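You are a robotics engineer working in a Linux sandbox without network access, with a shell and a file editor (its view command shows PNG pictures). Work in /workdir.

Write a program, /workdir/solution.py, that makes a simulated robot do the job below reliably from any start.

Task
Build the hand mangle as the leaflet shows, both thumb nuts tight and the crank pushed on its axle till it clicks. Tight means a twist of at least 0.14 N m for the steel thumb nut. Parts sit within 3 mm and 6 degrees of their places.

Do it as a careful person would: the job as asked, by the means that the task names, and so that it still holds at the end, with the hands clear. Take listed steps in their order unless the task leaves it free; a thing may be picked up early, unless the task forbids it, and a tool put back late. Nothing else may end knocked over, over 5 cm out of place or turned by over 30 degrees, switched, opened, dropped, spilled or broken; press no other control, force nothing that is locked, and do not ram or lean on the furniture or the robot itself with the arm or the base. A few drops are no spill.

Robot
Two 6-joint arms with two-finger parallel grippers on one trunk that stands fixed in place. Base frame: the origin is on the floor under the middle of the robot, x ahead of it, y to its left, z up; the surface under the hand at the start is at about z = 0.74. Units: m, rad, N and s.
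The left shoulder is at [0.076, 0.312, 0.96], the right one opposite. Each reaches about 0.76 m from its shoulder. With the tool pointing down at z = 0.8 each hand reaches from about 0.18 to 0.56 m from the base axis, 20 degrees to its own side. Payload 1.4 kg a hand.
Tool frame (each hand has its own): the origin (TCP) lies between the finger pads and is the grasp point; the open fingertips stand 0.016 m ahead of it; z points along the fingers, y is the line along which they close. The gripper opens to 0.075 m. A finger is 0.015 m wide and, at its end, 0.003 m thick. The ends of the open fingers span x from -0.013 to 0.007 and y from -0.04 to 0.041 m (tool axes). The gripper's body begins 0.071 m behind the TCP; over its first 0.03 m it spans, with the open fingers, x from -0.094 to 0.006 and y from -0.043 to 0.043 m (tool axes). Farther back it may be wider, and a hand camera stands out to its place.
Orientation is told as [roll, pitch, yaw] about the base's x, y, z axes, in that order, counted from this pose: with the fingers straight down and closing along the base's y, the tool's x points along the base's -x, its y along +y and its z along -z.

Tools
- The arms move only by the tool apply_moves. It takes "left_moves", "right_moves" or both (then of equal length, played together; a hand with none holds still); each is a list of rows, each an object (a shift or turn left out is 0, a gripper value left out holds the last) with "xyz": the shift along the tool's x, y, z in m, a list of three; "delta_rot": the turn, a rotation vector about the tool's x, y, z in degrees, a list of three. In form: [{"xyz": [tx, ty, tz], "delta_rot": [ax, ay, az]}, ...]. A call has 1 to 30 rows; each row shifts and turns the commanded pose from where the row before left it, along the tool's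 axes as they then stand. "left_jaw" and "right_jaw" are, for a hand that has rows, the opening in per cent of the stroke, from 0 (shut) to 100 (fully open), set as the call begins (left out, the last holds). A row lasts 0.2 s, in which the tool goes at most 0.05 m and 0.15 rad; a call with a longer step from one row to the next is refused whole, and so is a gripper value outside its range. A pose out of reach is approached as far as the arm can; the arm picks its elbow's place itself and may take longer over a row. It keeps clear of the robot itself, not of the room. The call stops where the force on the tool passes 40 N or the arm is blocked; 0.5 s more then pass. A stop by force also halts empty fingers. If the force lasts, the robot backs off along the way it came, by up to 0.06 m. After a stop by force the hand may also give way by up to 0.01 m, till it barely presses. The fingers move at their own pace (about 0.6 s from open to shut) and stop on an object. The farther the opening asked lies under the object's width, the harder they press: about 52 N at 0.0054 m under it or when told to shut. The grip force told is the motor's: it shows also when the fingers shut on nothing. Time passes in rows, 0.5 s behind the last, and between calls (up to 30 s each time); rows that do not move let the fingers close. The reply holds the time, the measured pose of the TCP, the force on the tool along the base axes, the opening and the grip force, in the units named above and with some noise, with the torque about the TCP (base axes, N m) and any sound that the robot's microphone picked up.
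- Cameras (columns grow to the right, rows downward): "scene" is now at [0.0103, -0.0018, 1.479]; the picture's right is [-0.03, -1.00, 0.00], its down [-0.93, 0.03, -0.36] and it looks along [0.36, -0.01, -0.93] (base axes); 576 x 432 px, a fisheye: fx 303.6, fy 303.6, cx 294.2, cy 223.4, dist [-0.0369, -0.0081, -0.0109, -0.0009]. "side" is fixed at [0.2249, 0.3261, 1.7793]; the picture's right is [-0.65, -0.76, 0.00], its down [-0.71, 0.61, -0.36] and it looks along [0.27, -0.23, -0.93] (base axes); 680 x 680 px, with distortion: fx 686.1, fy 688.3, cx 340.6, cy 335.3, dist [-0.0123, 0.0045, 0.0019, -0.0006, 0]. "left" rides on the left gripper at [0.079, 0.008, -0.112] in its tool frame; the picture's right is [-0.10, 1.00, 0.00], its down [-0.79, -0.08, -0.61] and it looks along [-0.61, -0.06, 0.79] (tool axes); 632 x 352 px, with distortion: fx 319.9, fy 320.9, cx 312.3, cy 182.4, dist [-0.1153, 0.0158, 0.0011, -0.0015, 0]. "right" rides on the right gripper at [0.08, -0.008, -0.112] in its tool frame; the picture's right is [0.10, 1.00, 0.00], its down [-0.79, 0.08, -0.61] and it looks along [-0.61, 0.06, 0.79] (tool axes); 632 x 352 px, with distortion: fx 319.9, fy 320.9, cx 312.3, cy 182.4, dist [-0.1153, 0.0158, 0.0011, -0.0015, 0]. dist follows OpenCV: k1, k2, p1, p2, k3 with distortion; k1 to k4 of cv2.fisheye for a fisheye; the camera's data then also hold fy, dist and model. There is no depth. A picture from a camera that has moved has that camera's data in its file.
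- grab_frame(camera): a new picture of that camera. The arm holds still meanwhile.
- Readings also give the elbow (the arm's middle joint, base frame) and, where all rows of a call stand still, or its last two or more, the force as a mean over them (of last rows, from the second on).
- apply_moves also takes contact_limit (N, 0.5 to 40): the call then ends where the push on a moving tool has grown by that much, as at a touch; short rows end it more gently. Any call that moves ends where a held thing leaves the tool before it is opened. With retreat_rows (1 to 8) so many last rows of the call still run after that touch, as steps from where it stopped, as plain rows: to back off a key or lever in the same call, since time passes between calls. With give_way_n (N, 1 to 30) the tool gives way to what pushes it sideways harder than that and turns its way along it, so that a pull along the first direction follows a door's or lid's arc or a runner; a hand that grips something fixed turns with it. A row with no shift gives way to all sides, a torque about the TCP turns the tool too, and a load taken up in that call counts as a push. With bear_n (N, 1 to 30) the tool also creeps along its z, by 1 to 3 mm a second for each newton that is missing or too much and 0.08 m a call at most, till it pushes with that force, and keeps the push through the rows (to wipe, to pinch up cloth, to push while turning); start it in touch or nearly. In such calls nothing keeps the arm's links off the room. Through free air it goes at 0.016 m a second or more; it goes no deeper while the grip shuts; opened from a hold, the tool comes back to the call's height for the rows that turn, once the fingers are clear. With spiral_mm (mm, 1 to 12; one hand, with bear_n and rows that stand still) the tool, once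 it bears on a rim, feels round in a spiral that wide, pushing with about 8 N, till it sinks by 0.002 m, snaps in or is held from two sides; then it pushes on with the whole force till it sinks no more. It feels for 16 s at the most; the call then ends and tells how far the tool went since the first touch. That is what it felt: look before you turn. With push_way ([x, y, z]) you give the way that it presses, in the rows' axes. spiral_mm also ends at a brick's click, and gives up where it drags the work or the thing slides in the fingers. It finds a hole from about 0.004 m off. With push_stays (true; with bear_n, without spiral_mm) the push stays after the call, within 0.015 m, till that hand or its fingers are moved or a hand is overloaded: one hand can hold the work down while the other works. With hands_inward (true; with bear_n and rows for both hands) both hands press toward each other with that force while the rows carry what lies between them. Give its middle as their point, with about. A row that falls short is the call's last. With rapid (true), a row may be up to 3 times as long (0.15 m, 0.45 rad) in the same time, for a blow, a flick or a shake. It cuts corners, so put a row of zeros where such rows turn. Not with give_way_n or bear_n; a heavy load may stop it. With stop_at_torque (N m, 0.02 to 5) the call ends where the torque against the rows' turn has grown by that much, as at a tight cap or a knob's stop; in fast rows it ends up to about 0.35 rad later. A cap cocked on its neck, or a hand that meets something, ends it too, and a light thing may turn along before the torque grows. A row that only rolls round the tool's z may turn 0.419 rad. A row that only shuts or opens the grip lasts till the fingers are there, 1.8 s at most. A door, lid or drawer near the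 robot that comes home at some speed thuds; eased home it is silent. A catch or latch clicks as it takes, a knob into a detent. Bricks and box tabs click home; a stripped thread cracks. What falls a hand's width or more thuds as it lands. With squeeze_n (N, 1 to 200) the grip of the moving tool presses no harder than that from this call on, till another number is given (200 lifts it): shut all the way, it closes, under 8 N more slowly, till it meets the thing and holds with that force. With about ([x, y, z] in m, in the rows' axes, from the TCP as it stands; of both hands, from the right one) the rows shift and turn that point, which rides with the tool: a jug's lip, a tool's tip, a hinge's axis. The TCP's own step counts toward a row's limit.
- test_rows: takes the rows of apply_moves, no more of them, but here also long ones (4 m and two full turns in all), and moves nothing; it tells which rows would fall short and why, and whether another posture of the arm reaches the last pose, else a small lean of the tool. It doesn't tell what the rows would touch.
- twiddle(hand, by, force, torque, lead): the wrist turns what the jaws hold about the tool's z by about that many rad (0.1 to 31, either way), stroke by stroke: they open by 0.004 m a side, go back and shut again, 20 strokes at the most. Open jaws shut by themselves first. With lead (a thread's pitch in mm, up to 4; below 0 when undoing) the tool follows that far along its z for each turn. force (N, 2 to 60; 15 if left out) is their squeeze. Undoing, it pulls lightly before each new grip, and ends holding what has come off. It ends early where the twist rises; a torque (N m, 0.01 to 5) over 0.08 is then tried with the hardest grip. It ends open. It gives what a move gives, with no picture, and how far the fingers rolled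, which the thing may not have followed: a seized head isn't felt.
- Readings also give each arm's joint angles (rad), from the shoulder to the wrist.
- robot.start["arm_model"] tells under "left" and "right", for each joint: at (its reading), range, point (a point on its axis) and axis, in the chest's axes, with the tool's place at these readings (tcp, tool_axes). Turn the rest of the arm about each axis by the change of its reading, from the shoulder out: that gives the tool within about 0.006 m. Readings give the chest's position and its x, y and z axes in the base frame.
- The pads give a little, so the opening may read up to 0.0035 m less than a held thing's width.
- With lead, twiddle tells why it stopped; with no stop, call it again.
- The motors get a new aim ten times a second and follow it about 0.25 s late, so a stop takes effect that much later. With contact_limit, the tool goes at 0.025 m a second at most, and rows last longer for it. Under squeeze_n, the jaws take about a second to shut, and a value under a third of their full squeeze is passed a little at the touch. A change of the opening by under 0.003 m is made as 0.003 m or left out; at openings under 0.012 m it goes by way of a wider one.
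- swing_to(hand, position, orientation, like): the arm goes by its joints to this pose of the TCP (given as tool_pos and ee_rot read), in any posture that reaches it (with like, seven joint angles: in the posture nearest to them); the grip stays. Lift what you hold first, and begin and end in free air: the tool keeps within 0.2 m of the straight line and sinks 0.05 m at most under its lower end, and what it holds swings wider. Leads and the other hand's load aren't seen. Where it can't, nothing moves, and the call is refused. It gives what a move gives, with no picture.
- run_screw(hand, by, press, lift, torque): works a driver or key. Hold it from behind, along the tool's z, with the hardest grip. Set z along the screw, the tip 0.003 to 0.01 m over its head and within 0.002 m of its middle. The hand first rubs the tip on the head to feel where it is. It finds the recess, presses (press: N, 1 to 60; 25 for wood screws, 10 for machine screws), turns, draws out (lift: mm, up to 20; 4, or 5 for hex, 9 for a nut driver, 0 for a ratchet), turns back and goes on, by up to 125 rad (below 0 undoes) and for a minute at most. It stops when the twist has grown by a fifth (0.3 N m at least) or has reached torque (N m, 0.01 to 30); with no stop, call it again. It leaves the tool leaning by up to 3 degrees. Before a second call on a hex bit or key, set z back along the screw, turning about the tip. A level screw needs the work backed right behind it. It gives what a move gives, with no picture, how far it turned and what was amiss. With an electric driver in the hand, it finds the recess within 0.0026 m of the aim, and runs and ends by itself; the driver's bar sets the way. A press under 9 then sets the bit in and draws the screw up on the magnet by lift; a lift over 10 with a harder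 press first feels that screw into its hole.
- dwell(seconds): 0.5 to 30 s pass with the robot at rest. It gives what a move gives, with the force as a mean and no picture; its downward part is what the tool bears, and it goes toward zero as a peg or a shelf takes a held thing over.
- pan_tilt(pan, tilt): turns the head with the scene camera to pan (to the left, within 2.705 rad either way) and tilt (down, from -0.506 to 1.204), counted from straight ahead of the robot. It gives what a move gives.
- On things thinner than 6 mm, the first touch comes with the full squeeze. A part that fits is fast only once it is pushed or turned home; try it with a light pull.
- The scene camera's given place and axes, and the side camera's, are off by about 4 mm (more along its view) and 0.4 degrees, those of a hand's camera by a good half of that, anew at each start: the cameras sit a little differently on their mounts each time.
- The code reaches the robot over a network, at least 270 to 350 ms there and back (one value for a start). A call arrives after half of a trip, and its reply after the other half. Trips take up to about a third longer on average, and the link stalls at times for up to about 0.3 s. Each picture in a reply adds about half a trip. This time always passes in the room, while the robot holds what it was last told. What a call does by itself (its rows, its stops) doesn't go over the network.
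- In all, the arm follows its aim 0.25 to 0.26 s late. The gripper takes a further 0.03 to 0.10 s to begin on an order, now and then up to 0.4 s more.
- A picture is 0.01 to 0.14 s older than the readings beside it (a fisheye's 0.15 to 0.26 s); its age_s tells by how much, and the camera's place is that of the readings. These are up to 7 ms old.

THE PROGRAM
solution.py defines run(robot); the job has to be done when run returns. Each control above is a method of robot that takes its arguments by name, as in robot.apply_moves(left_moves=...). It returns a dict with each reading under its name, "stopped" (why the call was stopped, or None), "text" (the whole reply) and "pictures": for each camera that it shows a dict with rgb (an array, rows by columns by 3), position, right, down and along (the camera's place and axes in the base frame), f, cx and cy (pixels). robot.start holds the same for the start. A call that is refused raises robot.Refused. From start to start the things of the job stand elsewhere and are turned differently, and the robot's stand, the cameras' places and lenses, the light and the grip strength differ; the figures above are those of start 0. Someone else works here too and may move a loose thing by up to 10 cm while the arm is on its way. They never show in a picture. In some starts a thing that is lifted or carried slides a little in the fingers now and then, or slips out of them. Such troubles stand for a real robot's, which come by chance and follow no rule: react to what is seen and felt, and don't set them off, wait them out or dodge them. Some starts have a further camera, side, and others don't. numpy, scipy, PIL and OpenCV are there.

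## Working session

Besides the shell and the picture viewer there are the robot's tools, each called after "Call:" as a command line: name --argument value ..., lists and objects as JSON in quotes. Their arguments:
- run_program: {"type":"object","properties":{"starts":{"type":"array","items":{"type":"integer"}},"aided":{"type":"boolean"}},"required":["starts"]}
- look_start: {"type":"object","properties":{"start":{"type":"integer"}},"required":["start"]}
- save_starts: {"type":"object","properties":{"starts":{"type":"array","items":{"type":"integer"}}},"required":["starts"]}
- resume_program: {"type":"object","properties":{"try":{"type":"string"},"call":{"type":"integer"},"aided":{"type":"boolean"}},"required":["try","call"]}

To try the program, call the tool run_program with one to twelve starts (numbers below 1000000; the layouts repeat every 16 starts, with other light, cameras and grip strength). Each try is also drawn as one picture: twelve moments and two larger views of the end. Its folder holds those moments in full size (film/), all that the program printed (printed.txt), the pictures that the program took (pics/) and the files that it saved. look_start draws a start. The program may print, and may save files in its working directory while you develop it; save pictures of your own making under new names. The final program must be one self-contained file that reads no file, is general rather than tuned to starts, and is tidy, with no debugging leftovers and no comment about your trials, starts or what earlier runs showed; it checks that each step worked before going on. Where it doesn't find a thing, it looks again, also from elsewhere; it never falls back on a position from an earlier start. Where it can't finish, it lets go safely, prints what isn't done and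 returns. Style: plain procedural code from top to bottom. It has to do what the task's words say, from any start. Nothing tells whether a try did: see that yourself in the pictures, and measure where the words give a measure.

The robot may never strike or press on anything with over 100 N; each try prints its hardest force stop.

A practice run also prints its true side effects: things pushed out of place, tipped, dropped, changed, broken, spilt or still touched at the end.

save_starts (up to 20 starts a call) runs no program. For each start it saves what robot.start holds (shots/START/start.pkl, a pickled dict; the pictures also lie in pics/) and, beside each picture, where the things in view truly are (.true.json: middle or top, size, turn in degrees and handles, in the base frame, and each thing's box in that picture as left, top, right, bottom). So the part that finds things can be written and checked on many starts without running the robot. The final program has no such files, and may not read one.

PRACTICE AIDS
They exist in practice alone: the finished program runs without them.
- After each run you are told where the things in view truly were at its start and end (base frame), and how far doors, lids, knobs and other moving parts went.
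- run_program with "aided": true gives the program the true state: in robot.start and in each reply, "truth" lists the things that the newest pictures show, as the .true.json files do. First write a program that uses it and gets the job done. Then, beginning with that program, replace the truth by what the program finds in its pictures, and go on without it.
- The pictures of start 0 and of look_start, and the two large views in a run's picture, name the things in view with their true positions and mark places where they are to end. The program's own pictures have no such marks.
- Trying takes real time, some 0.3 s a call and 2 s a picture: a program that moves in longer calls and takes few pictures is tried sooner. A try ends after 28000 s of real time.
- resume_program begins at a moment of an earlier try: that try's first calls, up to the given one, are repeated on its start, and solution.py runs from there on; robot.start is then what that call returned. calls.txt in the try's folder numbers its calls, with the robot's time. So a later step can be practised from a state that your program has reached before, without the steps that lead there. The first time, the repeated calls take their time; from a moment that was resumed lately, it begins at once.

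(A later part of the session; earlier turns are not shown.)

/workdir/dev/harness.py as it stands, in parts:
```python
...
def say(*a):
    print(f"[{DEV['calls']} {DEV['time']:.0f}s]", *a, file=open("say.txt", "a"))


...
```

```bash
cd /workdir && cat > dev/s.sh <<'E'
#!/bin/bash
# s.sh run start [from-call]
grep -v -E "haul|\] find .* True" /workdir/runs/$1_start$2/say.txt | awk -v a=${3:-0} '{n=substr($1,2)+0; if (n>=a) print}' | sed -E 's/np\.float64//g; s/array//g; s/ +/ /g; s/\[ /[/g; s/ \]/]/g' | cut -c1-200
E
chmod +x dev/s.sh; dev/s.sh 014 2
```

```text
[49 189s] retrace upper_roller [6.8 13.1]
[49 189s] retrace lower_bearing_2 [7.4 5.3]
[63 254s] retrace nut_2 [5.6 4.9]
[63 254s] missing []
[63 254s] STAGE pan [91.8 -349. 9.] up [-0. 0. 1.] ('right', (6.2), ([-8., -330., 0.]), ([0., 0., 1.]), 40, 40)
[69 272s] pick True o 2.4
[71 274s] retrace pan [5.2 5.6]
[77 285s] laid [-6.9 -329.5 9.] true [-6. -331. 9.] yaw -1.0 tilt 0 est-true [-0.9 1.5 -0.]
[77 285s] STAGE apron [0.8 -255.6 27.9] up [0. -0. 1.] ('right', (6.6), ([-136., -170., 0.]), ([0., 0., 1.]), 30, 30)
[83 301s] pick True o 39.2
[91 313s] laid [-137.2 -169.3 27.8] true [-138. -169. 28.] yaw 0.0 tilt 0 est-true [0.8 -0.3 -0.2]
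[91 313s] STAGE upper_bearing_1 [-263.8 -64.1 6.7] up [-0.5 -0. 0.8] ('right', (6.3), ([-136., -330., 0.]), ([0., 0., 1.]), 33, 0)
[94 324s] retrace upper_bearing_1 [9.1 14.8]
[98 336s] pick True o 24.8
[100 340s] retrace pan [7. 3.7]
[106 351s] laid [-137.3 -331.8 13.9] true [-138. -331. 14.] yaw 60.0 tilt 0 est-true [0.7 -0.8 -0.1]
[106 351s] STAGE upper_bearing_2 [-266. -12.4 8.] up [0. 0.5 0.9] ('left', (6.4), ([-200., 150., 0.]), ([0., 0., 1.]), 29, 0)
[113 376s] pick True o 25.2
[121 389s] laid [-201.2 150.9 13.9] true [-201. 151. 14.] yaw 0.0 tilt 0 est-true [-0.2 -0.1 -0.1]
[121 389s] STAGE lower_bearing_1 [-261. 172.9 4.8] up [-0.6 0. 0.8] ('left', (6.4), ([-104., 214., 0.]), ([0., 0., 1.]), 19, 20)
[124 401s] retrace lower_bearing_2 [8.8 13.6]
[129 417s] pick True o 25.5
[131 421s] retrace lower_bearing_2 [9.4 13.2]
[137 432s] laid [-102.4 214.7 9.4] true [-102. 215. 9.] yaw -180.0 tilt 0 est-true [-0.4 -0.3 0.4]
[137 432s] STAGE lower_bearing_2 [-241.1 253.3 8.4] up [0. -0.1 1.] ('left', (6.2), ([-136., 150., 0.]), ([0., 0., 1.]), 12, 10)
[144 456s] pick True o 25.5
[152 472s] laid [-137.4 150.9 9.4] true [-137. 151. 9.] yaw -179.0 tilt 0 est-true [-0.4 -0.1 0.4]
[152 472s] STAGE nut_2 [128.7 105.5 -0.3] up [0. 0.6 0.8] None
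[152 472s] STAGE buffer_2 [-58.3 -384.6 8.] up [0. 0. 1.] ('right', (6.6), ([-200., -266., 0.]), ([0., 0., 1.]), 0, 0)
[156 488s] retrace pan [8.7 13.4]
[159 498s] pick True o 15.7
[167 514s] laid [-201.6 -266.1 8.] true [-202. -266. 8.] yaw 10.0 tilt 0 est-true [0.4 -0.1 0.]
[167 514s] missing []
[176 540s] retrace pan [8.5 7.9]
[183 556s] HEARD thud
[204 590s] retrace pan [6.5 11.2]
[204 590s] DRAG True 5.2519647642853045 [444.5 27.3 751.1 -0. 0. -109.9] None [443. 24.1 751.]
[205 590s] board [443. 24.1 751. 0. 0. -104.7]
[205 590s] PLAN 0 pan right score 0.94 w 2 drop 0.0 lean 10 10
[212 610s] pick True o 2.1
[214 617s] retrace nut_2 [0.8 6.9]
[222 634s] lined [0. 0. 0.] [0.1 -0.2 12.9] 0.4 true [0.9 1. 44.] yaw 83.0 tilt 1 est-true [-0.8 -1.2 -0.1]
[225 641s] sink 2.3 [-1.9 -2.1 0.9] 3.1
[229 646s] retrace pan [8.3 4.8]
[232 650s] retrace pan [6.9 2.7]
[235 654s] retrace pan [8.7 13.9]
[236 654s] does not sit pan 11.6 [-6.4 -1.2 34.2] true [-5.8 -2.7 34.] yaw 82.0 tilt 6 est-true [-0.7 1.5 0.2]
[236 654s] RELEASE pan False False true [-5.8 -2.7 34.] yaw 82.0 tilt 6 est-true [-0.7 1.5 0.2]
[236 654s] PLAN 0 pan right score 0.93 w 2 drop 0.0 lean 9 10
[244 679s] pick True o 2.1
[254 696s] lined [0. 0. 0.] [0.3 0.4 11.7] 0.9 true [1. 0. 40.] yaw 84.0 tilt 2 est-true [-0.8 0.3 2.7]
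[256 701s] sink 6.7 [0.1 1.3 5.7] 1.3
[265 717s] lined [-0.6 -0.6 0.] [-1.3 -0.6 10.] 1.5 true [-0.9 -1.2 38.] yaw 84.0 tilt 1 est-true [-0.6 0.8 3.]
[267 722s] sink 4.6 [-1. 0. 3.7] 1.1
[274 735s] retrace pan [7.5 6.8]
[278 743s] lined [0.9 -0.9 0.] [-0.2 -2.6 11.1] 2.6 true [0.3 -3.1 40.] yaw 83.0 tilt 1 est-true [-0.7 0.6 2.1]
[282 751s] sink 3.8 [0.2 -1.2 2.3] 1.3
[285 756s] retrace pan [8.9 5.1]
[290 766s] lined [0.9 -0.9 0.] [1.5 -1.2 11.5] 2.2 true [2.8 -7.8 48.] yaw 85.0 tilt 4 est-true [-1.7 7. -5.5]
[292 770s] sink -2.3 [-0.2 -2.6 -2.3] 3.1
[296 775s] RELEASE pan True 0.8 true [-0. -9.1 34.] yaw 84.0 tilt 2 est-true [-0.5 9.4 -3.]
[296 775s] PLAN 1 frame_1 left score 1.27 w 16 drop 0.0 lean 20 20
[305 804s] pick True o 15.7
[315 824s] lined [0. 0. 0.] [0.1 -0.5 140.2] 0.5 true [3.2 93.8 206.] yaw -96.0 tilt 3 est-true [-3.1 2.7 3.2]
[317 828s] sink 141.0 [-0. -0.6 140.] 0.7
[324 840s] lined [0. 0.9 0.] [-0.2 1.1 140.7] 1.2 true [4. 95.9 206.] yaw -96.0 tilt 3 est-true [-4.2 2.1 3.7]
[326 845s] sink 140.8 [-0.1 0.9 139.8] 0.9
[331 853s] lined [1.2 0.3 0.] [2. 0.6 140.7] 2.1 true [6. 96.1 206.] yaw -96.0 tilt 3 est-true [-4. 1.3 3.7]
[333 858s] sink 141.6 [2.4 0.5 140.6] 2.5
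[336 862s] lined [-1.2 -0.3 0.] [-1.3 0.1 140.9] 1.3 true [3. 95.8 206.] yaw -96.0 tilt 2 est-true [-3.8 1.2 3.9]
[338 867s] sink 141.2 [-1.3 0.6 140.2] 1.4
[345 879s] lined [0.9 -0.9 0.] [1. -0. 140.9] 1.0 true [5.1 95. 206.] yaw -96.0 tilt 3 est-true [-3.8 1.5 3.9]
[347 883s] sink 141.6 [1. 0.1 140.6] 1.0
[350 888s] lined [0. -1.8 0.] [0.4 -1.6 140.5] 1.7 true [3.2 93.8 206.] yaw -96.0 tilt 3 est-true [-3. 1.4 3.5]
[352 892s] sink 141.4 [0.9 -1.2 140.5] 1.6
[359 904s] lined [0.6 1.8 0.] [1.1 1.6 140.5] 2.0 true [3.9 96.9 206.] yaw -96.0 tilt 2 est-true [-2.9 1.5 3.5]
[361 908s] sink 141.4 [0.9 1.6 140.4] 1.9
[370 924s] lined [-1.5 -1.2 0.] [-2.1 -0.6 140.3] 2.2 true [1.2 93.6 206.] yaw -96.0 tilt 2 est-true [-3.4 2.2 3.3]
[379 943s] sink 3.6 [1. 0.3 1.6] 1.0
[385 953s] sink 1.8 [-0.4 -0.9 0.3] 1.1
[389 958s] RELEASE frame_1 True 0.6 true [0. 95.4 69.] yaw -96.0 tilt 0 est-true [-0.7 1.2 0.2]
[389 958s] PLAN 2 frame_2 left score 1.23 w 16 drop 0.0 lean 40 40
[395 976s] pick True o 15.7
[403 993s] lined [0. 0. 0.] [0.2 -0.6 140.4] 0.6 true [0.4 -99.6 209.] yaw 84.0 tilt 0 est-true [0.2 1.9 0.4]
[410 1009s] sink -0.1 [-0.8 0.4 -0.1] 0.9
[414 1013s] RELEASE frame_2 True 0.6 true [-0.7 -98.7 69.] yaw 84.0 tilt 0 est-true [1.2 1.8 0.4]
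[414 1013s] PLAN 3 lower_bearing_1 left score 1.06 w 26 drop 0.0 lean 40 40
[417 1024s] retrace upper_roller [11.4 5.8]
[420 1032s] pick True o 25.5
[426 1044s] lined [0. 0. 0.] [-0.8 -0.3 76.2] 0.9 true [-0.9 94.3 129.] yaw -96.0 tilt 0 est-true [-0.3 2. 0.5]
[430 1054s] sink -0.7 [-0.1 0.6 -0.7] 0.7
[434 1059s] RELEASE lower_bearing_1 True 0.5 true [0. 95.4 53.] yaw -96.0 tilt 0 est-true [-0. 1.6 0.6]
[434 1059s] PLAN 4 lower_bearing_2 right score 0.72 w 26 drop 0.022 lean 40 40
[444 1092s] pick True o 25.2
[450 1105s] lined [0. 0. 0.] [0.4 -0.2 78.9] 0.6 true [0.3 -98.6 132.] yaw 84.0 tilt 0 est-true [1.1 1.6 0.2]
[453 1112s] sink -0.0 [-0.7 -0.9 22.] 1.2
[457 1116s] RELEASE lower_bearing_2 True 0.9 true [-0.7 -98.7 55.] yaw 83.0 tilt 4 est-true [1.7 1.4 -1.4]
[457 1116s] PLAN 5 lower_roller left score 1.28 w 34 drop 0.0 lean 10 14
[464 1138s] pick True o 33.6
[476 1164s] lined [0. 0. 0.] [0.1 0.1 63.5] 0.2 true [0.2 -2.1 128.] yaw 174.0 tilt 90 est-true [0.6 2.3 -0.]
[482 1176s] sink 2.0 [-0. 0.1 0.6] 0.3
[486 1180s] RELEASE lower_roller True 2.2 true [0.2 -2.1 66.] yaw 174.0 tilt 91 est-true [0.4 1.3 -0.6]
[486 1180s] PLAN 6 upper_roller left score 1.01 w 34 drop 0.0 lean 10 22
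[494 1206s] pick True o 33.6
[498 1215s] retrace upper_roller [8. 2.7]
[504 1227s] lined [0. 0. 0.] [-0.5 -0.7 29.] 1.0 true [-1.6 -13.3 130.] yaw -6.0 tilt 87 est-true [1.3 1.1 -2.4]
[524 1264s] sink 4.1 [1.6 5.5 4.1] 6.0
[546 1304s] sink 7.5 [4.2 3.4 7.1] 5.6
[567 1342s] sink 4.9 [2.3 7.1 2.9] 7.9
[571 1347s] RELEASE upper_roller True 1.4 true [1.6 -5.9 100.] yaw -7.0 tilt 89 est-true [0.1 -5.2 -0.9]
[571 1347s] PLAN 7 upper_bearing_2 left score 0.98 w 26 drop 0.007 lean 10 10
[577 1366s] pick True o 24.8
[587 1387s] lined [0. 0. 0.] [0.5 -0.9 19.7] 1.1 true [3.1 94.8 134.] yaw 83.0 tilt 0 est-true [-0.8 1.9 -0.1]
[589 1391s] sink 7.5 [0.3 -0.6 13.6] 0.7
[592 1396s] lined [-0.3 0.6 0.] [-0.4 0.1 22.4] 0.5 true [2. 95.6 136.] yaw 83.0 tilt 0 est-true [-0.7 2. 0.6]
[594 1400s] sink 9.3 [-1.5 -0.5 15.3] 1.7
[599 1409s] lined [0.6 1.2 0.] [0.3 0.8 19.8] 0.9 true [2.9 96.7 134.] yaw 83.0 tilt 0 est-true [-1. 1. 0.1]
[601 1414s] sink 7.4 [1.1 2. 13.4] 2.4
[608 1426s] lined [-1.5 -0.3 0.] [-1.3 -0.6 19.] 1.5 true [1. 95.5 133.] yaw 83.0 tilt 0 est-true [-0.8 1.2 0.2]
[610 1431s] sink 10.2 [-2.2 -1.2 16.2] 2.5
[617 1444s] lined [1.8 0.3 0.] [2.5 0.2 21.5] 2.5 true [5. 96. 135.] yaw 83.0 tilt 0 est-true [-0.9 1.4 0.7]
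[619 1448s] sink 9.5 [1.3 0.9 15.5] 1.6
[624 1457s] lined [-1.2 1.2 0.] [-1.3 1.2 19.5] 1.8 true [1.8 97.6 133.] yaw 83.0 tilt 0 est-true [-1.5 1.1 0.7]
[626 1462s] sink 10.3 [-1.7 2.2 16.3] 2.8
[633 1475s] lined [0. -1.8 0.] [-0.1 -1.8 20.2] 1.8 true [2.2 93.7 134.] yaw 83.0 tilt 0 est-true [-0.6 2.1 0.4]
[635 1479s] sink 9.7 [-1.4 -1.3 15.7] 2.0
[644 1496s] lined [0.9 1.5 0.] [1.8 1.7 21.6] 2.5 true [4.8 98. 135.] yaw 83.0 tilt 0 est-true [-1.4 1.1 0.8]
[646 1500s] sink 9.9 [0.4 2.1 16.] 2.1
[649 1505s] lined [1.5 -0.6 0.] [1.5 -1.1 21.7] 1.9 true [4.1 94.9 135.] yaw 83.0 tilt 0 est-true [-1.2 1.3 0.9]
[651 1509s] sink 9.3 [1.5 -0.8 15.3] 1.7
[656 1518s] lined [0. 2.1 0.] [-0.1 2.1 18.8] 2.1 true [2.8 97.7 132.] yaw 83.0 tilt 0 est-true [-1.2 1.8 1.]
[658 1523s] sink 8.7 [-0. 2. 14.7] 2.0
[663 1532s] lined [-2.1 -0.3 0.] [-1.4 0.1 20.2] 1.5 true [1. 95.5 134.] yaw 83.0 tilt 0 est-true [-1. 2.1 0.5]
[665 1536s] sink 9.2 [-0.7 -0.2 15.3] 0.8
[674 1553s] lined [1.2 0.3 0.] [1.4 0.2 20.] 1.4 true [4. 95.9 134.] yaw 83.0 tilt 0 est-true [-1.2 1.7 0.3]
[676 1557s] sink 9.4 [2.8 -0.2 15.5] 2.9
[677 1559s] Stopped in try_step does not go in
[687 1577s] laid [-198. 150.1 14.1] true [-196.8 150.2 14.] yaw -6.0 tilt 0 est-true [-1.3 -0.1 0.1]
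[687 1577s] freed
[687 1577s] PLAN 7 upper_bearing_2 left score 0.98 w 26 drop 0.007 lean 10 10
[695 1599s] pick True o 25.2
[707 1624s] lined [0. 0. 0.] [2.6 -0.8 20.1] 2.8 true [6.1 95.1 133.] yaw 83.0 tilt 1 est-true [-1.9 1.6 1.3]
[709 1628s] sink 8.8 [2.5 -0.5 14.9] 2.6
[720 1650s] lined [0. 0. 0.] [4.2 -1.3 19.6] 4.4 true [7.2 94.2 133.] yaw 83.0 tilt 1 est-true [-1.8 2.1 0.8]
[722 1654s] sink 9.5 [5.8 -0.9 15.5] 5.9
[733 1676s] lined [0. 0. 0.] [3.3 -1.4 17.7] 3.7 true [6.2 94.1 131.] yaw 83.0 tilt 1 est-true [-1.6 1.9 0.9]
[735 1680s] sink 9.2 [3.9 -1.1 15.3] 4.1
[746 1701s] lined [0. 0. 0.] [2. -0. 16.3] 2.0 true [5. 96. 130.] yaw 83.0 tilt 0 est-true [-1.8 1.5 0.5]
[748 1706s] sink 9.4 [2.5 -0.1 15.4] 2.5
[759 1727s] lined [-0.3 0. 0.] [0.7 -1.3 15.4] 1.5 true [3.1 94.8 129.] yaw 83.0 tilt 1 est-true [-1. 1.5 0.7]
[761 1732s] sink 7.4 [1.2 -0.9 13.4] 1.5
[766 1741s] lined [-0.3 0.3 0.] [-0.3 1.2 16.5] 1.2 true [2.9 96.7 130.] yaw 83.0 tilt 0 est-true [-1.8 1.8 0.7]
[768 1745s] sink 9.7 [0.1 0.9 15.7] 1.0
[773 1754s] lined [-0.9 -0.3 0.] [-1.6 -0.9 16.4] 1.8 true [1.1 94.6 130.] yaw 83.0 tilt 0 est-true [-1.2 1.9 0.7]
[775 1759s] sink 9.7 [-1.4 -1.4 15.7] 2.0
[780 1768s] lined [0. 0.3 0.] [0.4 0.9 14.8] 1.0 true [2.9 96.7 128.] yaw 83.0 tilt 0 est-true [-1.3 1.5 1.]
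[782 1772s] sink 7.2 [0.9 0.6 13.2] 1.2
[793 1794s] lined [-0.6 -0.3 0.] [-4.4 -1.4 16.4] 4.6 true [-0.9 94.3 130.] yaw 83.0 tilt 1 est-true [-1.8 1.6 0.6]
[795 1798s] sink 9.8 [-4.8 -0.9 15.9] 5.0
[806 1820s] lined [-0.6 -0.3 0.] [-3.9 -0.4 16.5] 4.0 true [-1. 95.3 130.] yaw 83.0 tilt 0 est-true [-1.5 1.4 0.8]
[808 1824s] sink 9.4 [-3.9 -0.6 15.4] 4.1
[819 1846s] lined [-0.6 -0.3 0.] [-5.6 0.1 16.5] 5.6 true [-3. 95.1 130.] yaw 83.0 tilt 0 est-true [-1.2 2.1 0.7]
[821 1850s] sink 9.5 [-5.6 0.5 15.5] 5.8
[832 1872s] lined [-0.6 -0.3 0.] [-6.5 1.9 16.3] 6.8 true [-4.2 97. 130.] yaw 83.0 tilt 0 est-true [-0.8 2. 0.5]
[834 1876s] sink 9.8 [-6.8 1.9 15.8] 7.3
[835 1878s] Stopped in try_step does not go in
[845 1895s] retrace upper_bearing_2 [11. 14.2]
[845 1895s] laid [-188.4 148.9 14.] true [-187.6 149.1 14.] yaw -6.0 tilt 0 est-true [-0.7 -0.2 0.]
[845 1895s] freed
[845 1895s] PLAN 7 upper_bearing_2 left score 0.96 w 26 drop 0.007 lean 8 10
[853 1918s] pick True o 25.5
[865 1943s] lined [0. 0. 0.] [-6.3 2.8 16.4] 6.9 true [-4.3 98. 130.] yaw 83.0 tilt 0 est-true [-0.8 1.8 0.7]
[867 1947s] sink 9.7 [-6.6 2.6 15.7] 7.4
[878 1968s] lined [0. 0. 0.] [-5.8 2.2 16.6] 6.2 true [-4.2 97. 130.] yaw 83.0 tilt 0 est-true [-0.5 2.2 0.8]
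[880 1973s] sink 10.2 [-5.9 2.4 16.2] 6.7
[887 1986s] retrace upper_bearing_2 [7.5 8.]
[892 1996s] lined [0. 0. 0.] [-6.6 4. 13.1] 7.8 true [-5.5 99.9 130.] yaw 83.0 tilt 8 est-true [0.2 1. -2.7]
[896 2004s] sink 5.3 [-5. 3.9 10.4] 6.3
[906 2027s] Stopped in line_up off course
[906 2027s] GAVE UP 7
```

View /workdir/runs/014_start2/film.png

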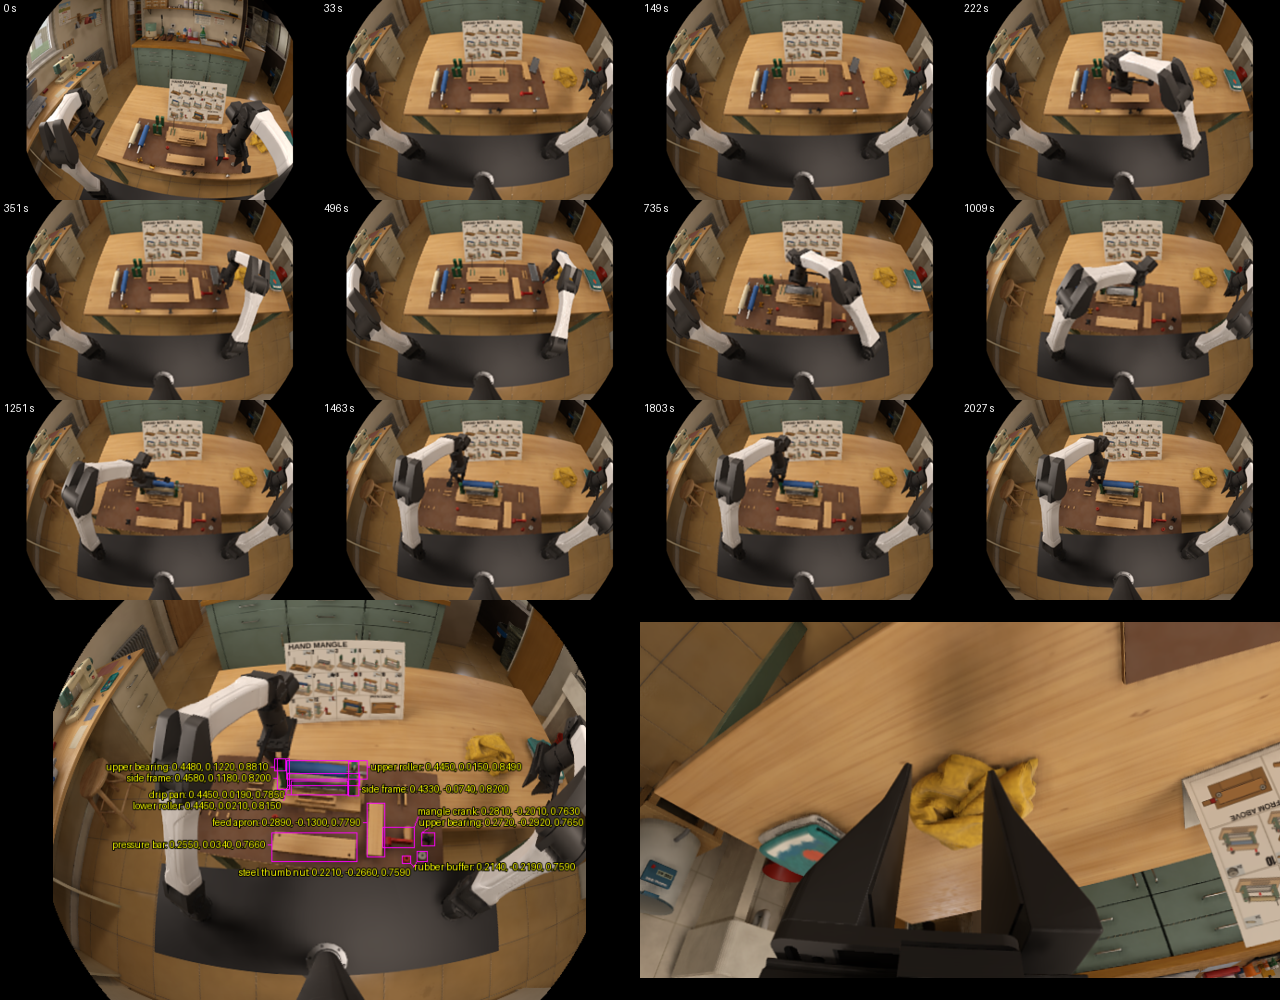

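```bash
cd /workdir && dev/s.sh 014 3 | cut -c1-170 | head -120
```

```text
[29 101s] missing []
[29 101s] STAGE apron [-275.4 -83.8 16.9] up [-0. -0. 1.] ('left', (6.5), ([-136., 150., 0.]), ([0., 0., 1.]), 10, 10)
[39 141s] pick False o 53.2
[68 235s] STAGE apron [-289.7 -399.2 16.9] up [-0. -0. 1.] ('right', (6.5), ([-136., -330., 0.]), ([0., 0., 1.]), 10, 10)
[71 245s] retrace apron [7. 3.5]
[71 245s] come_to failed apron [-307. -408.3 17.]
[71 245s] pick False o 53.6
[71 245s] STAGE apron [-307. -408.3 17.] up [-0. -0. 1.] ('right', (6.4), ([-136., -330., 0.]), ([0., 0., 1.]), 0, 0)
[74 253s] retrace apron [6.5 4.5]
[79 265s] pick False o 53.1
[82 274s] Stopped in find off course
[82 274s] STAGE buffer_1 [-248.9 57.8 8.1] up [-0. 0. 1.] ('left', (6.7), ([-200., 150., 0.]), ([0., 0., 1.]), 0, 0)
[90 300s] pick True o 15.0
[92 304s] retrace buffer_1 [6.1 3.4]
[98 314s] laid [-199.4 150. 8.] true [-199. 150. 8.] yaw 46.0 tilt 0 est-true [-0.4 -0. 0.]
[98 314s] STAGE buffer_2 [-278. -168.9 -2.9] up [-0. 0. 1.] ('right', (6.6), ([-200., -170., 0.]), ([0., 0., 1.]), 0, 0)
[105 339s] pick True o 15.1
[113 354s] laid [-198.9 -172.3 8.] true [-200. -172. 8.] yaw 121.0 tilt 180 est-true [1.1 -0.3 0.]
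[143 433s] missing []
[175 503s] DRAG True 6.171075911654384 [445.8 26.5 748.8 0. 0. -106.5] None [442. 24.1 751.]
[176 503s] board [442. 24.1 751. 0. 0. -104.7]
[176 503s] PLAN 0 pan right score 0.85 w 2 drop 0.0 lean 40 40
[183 525s] pick True o 2.2
[186 534s] retrace buffer_1 [2.7 8.1]
[186 534s] retrace pan [3.8 3.2]
[188 539s] retrace pan [6.4 3.4]
[189 539s] retrace lower_bearing_1 [3.2 5.9]
[191 546s] retrace frame_1 [5.6 5.5]
[191 546s] retrace upper_bearing_2 [2.4 4.2]
[191 546s] retrace lower_bearing_2 [2.6 6.9]
[191 546s] retrace pan [4.6 3.7]
[193 552s] retrace upper_bearing_2 [2.8 3.6]
[193 552s] retrace pan [3.9 3.7]
[195 557s] retrace upper_bearing_2 [3.1 3.7]
[195 557s] retrace pan [3.5 3.6]
[195 557s] lined [0. 0. 0.] [-0.9 -0.2 10.2] 1.1 true [-0.3 -7.2 55.] yaw -100.0 tilt 3 est-true [-0.2 6.9 -13.8]
[196 560s] sink 0.6 [0.2 1.3 0.6] 1.4
[200 566s] retrace pan [6.1 3.7]
[201 566s] RELEASE pan True 2.2 true [0.5 -5.1 36.] yaw -100.0 tilt 2 est-true [0.2 5.1 -4.1]
[201 566s] PLAN 1 frame_1 left score 1.27 w 16 drop 0.0 lean 10 10
[208 590s] pick True o 15.6
[214 603s] lined [0. 0. 0.] [-0.2 0. 140.] 0.2 true [0. 95.4 209.] yaw -96.0 tilt 1 est-true [0.3 1.1 0.]
[220 617s] sink -0.0 [-0.6 -0.3 -0.] 0.7
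[224 622s] RELEASE frame_1 True 0.8 true [0. 95.4 69.] yaw -96.0 tilt 0 est-true [-0.4 1.2 0.]
[224 622s] PLAN 2 frame_2 left score 1.22 w 16 drop 0.0 lean 40 40
[230 639s] pick True o 15.6
[236 653s] lined [0. 0. 0.] [0.7 -0.1 141.4] 0.8 true [-0.7 -98.7 209.] yaw 83.0 tilt 0 est-true [1.4 1.4 1.4]
[244 671s] sink 1.2 [-0.8 -0.4 0.3] 0.9
[248 676s] retrace apron [8.4 9.9]
[248 676s] RELEASE frame_2 True 0.8 true [-1.8 -97.8 69.] yaw 84.0 tilt 0 est-true [1.3 0.7 0.1]
[249 682s] STOPPED apply_moves stopped in row 18 (left hand): the held thing left the tool; the commanded pose is now the measured one
[249 682s] Stopped in find stopped in row 18 (left hand): the held thing left the tool; the commanded pose is now the measured one
[253 689s] freed
[256 691s] retrace upper_bearing_2 [9.8 14.1]
[260 703s] retrace upper_bearing_1 [6.3 12.5]
[269 729s] Stopped in find off course
[273 736s] freed
[294 788s] retrace upper_bearing_1 [5.4 6.6]
[301 809s] retrace apron [6.6 6.6]
[303 817s] retrace apron [6.9 11.1]
[305 823s] retrace upper_bearing_1 [4.8 10.7]
[307 828s] retrace apron [7.4 3.6]
[311 838s] retrace apron [8. 5.7]
[313 843s] retrace apron [7.3 13.1]
[315 848s] retrace apron [8.5 5.]
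[325 883s] retrace apron [7.9 13.1]
[361 992s] retrace apron [7.8 5.1]
[383 1060s] find lower_bearing_2 False False None
[383 1060s] PLAN 3 lower_bearing_1 left score -5.21 w 26 drop 0.022 lean 20 20
[383 1060s] STAGE lower_bearing_1 [-233.1 303.2 9.4] up [-0. 0. 1.] ('left', (5.3), ([-200., 214., 0.]), ([0., 0., 1.]), 10, 10)
[390 1082s] pick True o 25.6
[398 1096s] laid [-200.1 214. 9.4] true [-199.4 213.2 9.] yaw -36.0 tilt 0 est-true [-0.7 0.7 0.4]
[398 1096s] GAVE UP 3
```

```bash
cd /workdir && dev/s.sh 014 5 | cut -c1-170 | head -100; grep "find" runs/014_start5/say.txt | cut -c1-150 | grep -E "nut|False"; grep "find" runs/014_start2/say.txt | cut -c1-150 | grep -E "nut|False"
```

```text
[57 208s] missing []
[57 208s] STAGE apron [0.1 -255.2 27.8] up [0. -0. 1.] ('right', (6.6), ([-136., -170., 0.]), ([0., 0., 1.]), 10, 10)
[64 233s] pick True o 39.3
[65 235s] STOPPED apply_moves stopped in row 5 (right hand): the held thing left the tool; the commanded pose is now the measured one
[65 235s] Stopped in lay_down stopped in row 5 (right hand): the held thing left the tool; the commanded pose is now the measured one
[66 237s] freed
[112 378s] retrace pan [6.5 7.5]
[119 400s] retrace pan [2.6 13.2]
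[159 527s] STAGE apron [-290.3 -49.3 16.9] up [-0. -0. 1.] ('right', (6.6), ([-136., -170., 0.]), ([0., 0., 1.]), 10, 10)
[162 538s] retrace apron [4.4 4.9]
[167 550s] pick False o 53.4
[180 582s] retrace lower_bearing_2 [9. 13.4]
[194 633s] retrace lower_bearing_2 [10.5 12.4]
[285 921s] STAGE apron [-105.3 -390.3 27.9] up [-0. 0. 1.] ('right', (6.6), ([-136., -170., 0.]), ([0., 0., 1.]), 0, 0)
[288 930s] retrace apron [1.7 4.]
[293 942s] pick False o 53.2
[382 1206s] retrace pan [5.8 12.2]
[415 1298s] STAGE apron [-289.6 -431.2 16.9] up [0. -0. 1.] ('right', (6.5), ([-136., -170., 0.]), ([0., 0., 1.]), 10, 10)
[418 1311s] come_to failed apron [-267.3 -433.5 17.3]
[418 1311s] pick False o 53.4
[418 1311s] STAGE upper_bearing_2 [-274.9 217.7 3.1] up [-0. 0. 1.] ('left', (6.3), ([-104., 182., 0.]), ([0., 0., 1.]), 10, 10)
[425 1334s] pick True o 25.0
[433 1350s] laid [-103.2 183.1 13.9] true [-103. 183. 14.] yaw -91.0 tilt 0 est-true [-0.2 0.1 -0.1]
[433 1350s] STAGE lower_bearing_2 [-247.9 31. 9.8] up [-0. 0. 1.] ('right', (6.5), ([-200., -170., 0.]), ([0., 0., 1.]), 0, 0)
[440 1376s] pick True o 25.7
[448 1390s] retrace crank [11.5 6.9]
[448 1390s] laid [-197.8 -170.9 9.4] true [-198. -173. 9.] yaw 150.0 tilt 0 est-true [0.2 2.1 0.4]
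[448 1390s] STAGE nut_1 [-260.5 -124.4 0.6] up [0.8 0. 0.6] ('left', (5.8), ([-104., -170., 0.]), ([0., 0., 1.]), 11, 50)
[457 1420s] pick True o 23.8
[459 1425s] retrace apron [2.5 6.8]
[465 1438s] retrace crank [6.3 12.4]
[465 1438s] retrace lower_bearing_2 [10.4 6.8]
[465 1438s] retrace nut_1 [6.7 7.6]
[465 1438s] laid [-98. -175.9 7.9] true [-101. -173. 8.] yaw -86.0 tilt 0 est-true [3. -2.9 -0.1]
[465 1438s] STAGE nut_2 [-266.2 -188.2 2.] up [-0.5 0.8 -0.] ('right', (4.7), ([-204.3, -258.6, 12.]), ([-1., 0., 0.]), 10, 10)
[470 1457s] retrace lower_bearing_2 [9.1 10.9]
[474 1470s] pick True o 23.1
[476 1476s] retrace nut_1 [12.6 8.3]
[476 1476s] retrace crank [10.3 13.3]
[482 1487s] laid [-201.3 -266.7 12.] true [-204. -268. 13.] yaw 31.0 tilt 90 est-true [2.7 1.3 -1.]
[482 1487s] STAGE nut_2 [-201.3 -266.7 12.] up [-1. -0. -0.] ('right', (6.6), ([-104., -330., 0.]), ([0., 0., 1.]), 40, 50)
[489 1508s] pick True o 23.3
[491 1514s] retrace pan [7.5 4.6]
[497 1525s] retrace nut_2 [8.4 7.8]
[497 1525s] retrace crank [7.4 5.]
[497 1525s] laid [-100.6 -328.9 8.5] true [-105. -329. 8.] yaw 74.0 tilt 0 est-true [4.4 0.1 0.5]
[497 1525s] STAGE buffer_1 [-269.8 -324.1 -2.1] up [-0. -0. 1.] ('right', (6.6), ([-200., -234., 0.]), ([0., 0., 1.]), 10, 10)
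[505 1555s] pick True o 16.0
[507 1559s] retrace crank [9.3 14.5]
[507 1559s] retrace buffer_1 [6.7 4.1]
[513 1571s] laid [-202.6 -234.9 8.] true [-203. -235. 8.] yaw -173.0 tilt 0 est-true [0.4 0.1 0.]
[517 1580s] retrace buffer_2 [12.8 7.6]
[523 1596s] retrace nut_2 [11.7 6.8]
[535 1626s] missing []
[544 1652s] retrace nut_1 [11.9 7.7]
[548 1666s] Stopped in drag_board no hold on the board
[555 1677s] freed
[568 1712s] Stopped in drag_board no hold on the board
[31 113s] find nut_1 True [-260.3 -123.9    0.3] true [-261. -124.    0.] yaw -155.0 tilt 54 est-true [0.7 0.1 0.3]
[55 202s] find nut_2 True [-266.7 -189.     0.9] true [-266. -187.    1.] yaw -88.0 tilt 90 est-true [-0.7 -2.  -0.1]
[28 89s] find nut_1 True [-189.4 -312.8    8.5] true [-190. -312.    8.] yaw 61.0 tilt 0 est-true [ 0.6 -0.8  0.5]
[60 236s] find nut_2 True [128.9 105.   -0.7] true [-190. -312.    8.] yaw 61.0 tilt 0 est-true [318.9 417.   -8.7]
```

```bash
cd /workdir && dev/s.sh 014 7 | grep -v retrace | cut -c1-150 | awk 'NR<=75'
```

```text
[29 92s] missing []
[29 92s] STAGE apron [-0.4 -255.7 27.9] up [0. -0. 1.] ('right', (6.5), ([-104., -138., 0.]), ([0., 0., 1.]), 10, 10)
[35 117s] pick True o 39.2
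[43 131s] laid [-106.5 -136.7 27.9] true [-107. -136. 28.] yaw 90.0 tilt 0 est-true [0.5 -0.7 -0.1]
[43 131s] STAGE upper_bearing_2 [-247.1 -58.5 13.9] up [0. 0. 1.] ('left', (6.4), ([-136., 150., 0.]), ([0., 0., 1.]), 0, 0)
[50 157s] pick True o 25.5
[58 172s] laid [-135.7 151.6 13.9] true [-136. 152. 14.] yaw 61.0 tilt 0 est-true [0.3 -0.4 -0.1]
[58 172s] STAGE nut_2 [-163.6 -378.6 8.5] up [-0. 0. 1.] ('right', (6.8), ([-136., -330., 0.]), ([0., 0., 1.]), 0, 0)
[62 186s] come_to failed nut_2 False
[62 186s] pick False o 38.1
[68 201s] missing []
[99 265s] DRAG True 8.419839256232958 [447. 26.5 752. -0. 0. -114.6] None [445.8 22.8 751.]
[100 265s] board [445.8 22.8 751. 0. 0. -122.2]
[100 265s] PLAN 0 pan right score 0.94 w 2 drop 0.0 lean 10 10
[109 292s] pick True o 2.1
[122 319s] lined [0. 0. 0.] [2.9 3.8 13.6] 5.1 true [4. 1.7 48.] yaw 84.0 tilt 2 est-true [-1.3 2. -3.4]
[123 323s] sink 0.3 [3. 4.8 0.3] 6.0
[135 345s] does not sit pan 6.8 [4. -2. 29.3] true [3.9 2.7 34.] yaw 84.0 tilt 6 est-true [0.1 -4.7 -4.7]
[135 345s] RELEASE pan False False true [3.9 2.7 34.] yaw 84.0 tilt 6 est-true [0.1 -4.7 -4.7]
[135 345s] PLAN 0 pan left score 1.00 w 2 drop 0.0 lean 3 0
[141 361s] pick True o 2.1
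[150 375s] lined [0. 0. 0.] [0.2 -0.8 13.2] 1.0 true [-1.6 -2. 50.] yaw 83.0 tilt 7 est-true [1.7 1. -5.8]
[151 378s] sink 0.5 [-1. 0.4 0.5] 1.4
[162 394s] does not sit pan 13.0 [-2.1 -3.3 24.1] true [-2.7 -1.1 36.] yaw 82.0 tilt 5 est-true [0.5 -2.2 -11.9]
[162 394s] RELEASE pan False False true [-2.7 -1.1 36.] yaw 82.0 tilt 5 est-true [0.5 -2.2 -11.9]
[162 394s] PLAN 0 pan left score 0.77 w 2 drop 0.0 lean 3 0
[170 417s] pick True o 2.1
[178 431s] lined [0. 0. 0.] [1. -0.1 11.6] 1.0 true [0. 1.2 50.] yaw 83.0 tilt 4 est-true [1.1 -1.4 -7.4]
[179 433s] sink 0.3 [-0.6 0.9 0.3] 1.2
[183 438s] RELEASE pan True 0.6 true [0. 1.2 33.] yaw 83.0 tilt 5 est-true [0.3 -1.1 -2.2]
[183 438s] PLAN 1 frame_1 left score 1.27 w 16 drop 0.0 lean 20 20
[190 458s] pick True o 15.7
[196 469s] lined [0. 0. 0.] [0.3 -0.3 139.7] 0.5 true [0.3 98. 209.] yaw -97.0 tilt 0 est-true [0.7 -1.4 -0.3]
[208 495s] sink 2.3 [-0.7 0.5 0.4] 0.9
[212 500s] RELEASE frame_1 True 0.7 true [0.3 98. 69.] yaw -97.0 tilt 0 est-true [0.6 -0.7 0.1]
[212 500s] PLAN 2 frame_2 left score 1.23 w 16 drop 0.0 lean 40 40
[218 517s] pick True o 15.7
[228 537s] lined [0. 0. 0.] [-0.8 -0.2 138.2] 0.9 true [-0.2 -95.5 207.] yaw 83.0 tilt 0 est-true [-0.5 -2. 0.2]
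[237 556s] sink -0.4 [-1.2 -0.7 -0.4] 1.4
[241 561s] RELEASE frame_2 True 0.9 true [-0. -96.5 69.] yaw 84.0 tilt 0 est-true [-0.7 -1.1 0.1]
[241 561s] PLAN 3 lower_bearing_2 left score 1.13 w 26 drop 0.0 lean 40 40
[249 587s] pick True o 25.5
[255 599s] lined [0. 0. 0.] [0.4 0.8 77.6] 0.9 true [1.4 97.1 130.] yaw 83.0 tilt 0 est-true [0.2 0.7 0.9]
[259 608s] sink -0.0 [1. 0.3 -0.] 1.1
[263 612s] RELEASE lower_bearing_2 True 0.7 true [0.3 98. 53.] yaw 82.0 tilt 0 est-true [1. -0.9 0.5]
[263 612s] PLAN 4 lower_bearing_1 left score 0.63 w 26 drop 0.022 lean 50 50
[271 638s] STOPPED apply_moves stopped in row 6 (left hand): the held thing left the tool; the commanded pose is now the measured one
[271 638s] Stopped in pick stopped in row 6 (left hand): the held thing left the tool; the commanded pose is now the measured one
[272 639s] freed
[277 647s] PLAN 4 lower_bearing_1 right score 0.97 w 26 drop 0.0 lean 0 0
[286 679s] pick True o 25.5
[292 692s] lined [0. 0. 0.] [-0.2 -0.6 67.2] 0.7 true [-0. -96.5 119.] yaw 83.0 tilt 0 est-true [-0.7 -1.5 1.6]
[296 700s] sink 0.9 [0.9 -0.3 0.9] 1.0
[300 705s] RELEASE lower_bearing_1 True 0.3 true [-0.2 -95.5 53.] yaw 83.0 tilt 0 est-true [0.2 -1.8 0.5]
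[300 705s] PLAN 5 lower_roller left score 1.28 w 34 drop 0.0 lean 10 14
[308 732s] pick True o 33.6
[318 753s] lined [0. 0. 0.] [0.1 0.8 60.9] 1.0 true [0.9 2.4 125.] yaw 173.0 tilt 90 est-true [-0.3 -1.6 0.4]
[327 771s] sink 6.7 [-0.2 0. 4.8] 1.2
[333 781s] sink -0.8 [-1.2 -1.9 -0.8] 2.4
[337 786s] RELEASE lower_roller True 0.6 true [0.3 -0.7 64.] yaw 173.0 tilt 90 est-true [0.6 0.6 0.6]
[337 786s] PLAN 6 upper_roller left score 0.94 w 34 drop 0.0 lean 20 44
[343 804s] pick True o 33.6
[353 824s] lined [0. 0. 0.] [0.2 -1.1 28.2] 1.2 true [0.5 -10.8 126.] yaw -7.0 tilt 90 est-true [0.3 -1.9 0.7]
[369 854s] sink 2.7 [-1.6 3. 0.8] 3.5
[375 864s] sink 2.8 [-2.2 2.9 0.9] 3.7
[381 874s] sink 2.9 [-2.4 2.8 1.] 4.0
[385 879s] RELEASE upper_roller True 1.5 true [2.1 -7.6 98.] yaw -7.0 tilt 90 est-true [-1.4 -3.1 1.4]
[385 879s] PLAN 7 upper_bearing_2 left score 0.91 w 26 drop 0.007 lean 10 10
[391 896s] pick True o 25.2
[397 906s] lined [0. 0. 0.] [-0.7 -0.4 20.1] 0.8 true [0.4 97. 134.] yaw 83.0 tilt 0 est-true [0.2 -0.7 0.4]
[399 911s] sink 8.7 [0.5 -0.9 14.7] 1.0
[404 919s] lined [0.6 0.3 0.] [0.2 0.4 19.8] 0.5 true [1.2 98.1 133.] yaw 83.0 tilt 0 est-true [0.1 -1.2 1.]
[406 924s] sink 7.2 [0.3 1.3 13.2] 1.4
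[413 936s] lined [0.9 -0.9 0.] [0.4 -1.2 19.5] 1.3 true [1.5 96.1 133.] yaw 83.0 tilt 0 est-true [0.1 -0.9 0.8]
[415 942s] sink 6.3 [-0.3 -1.4 12.3] 1.5
```

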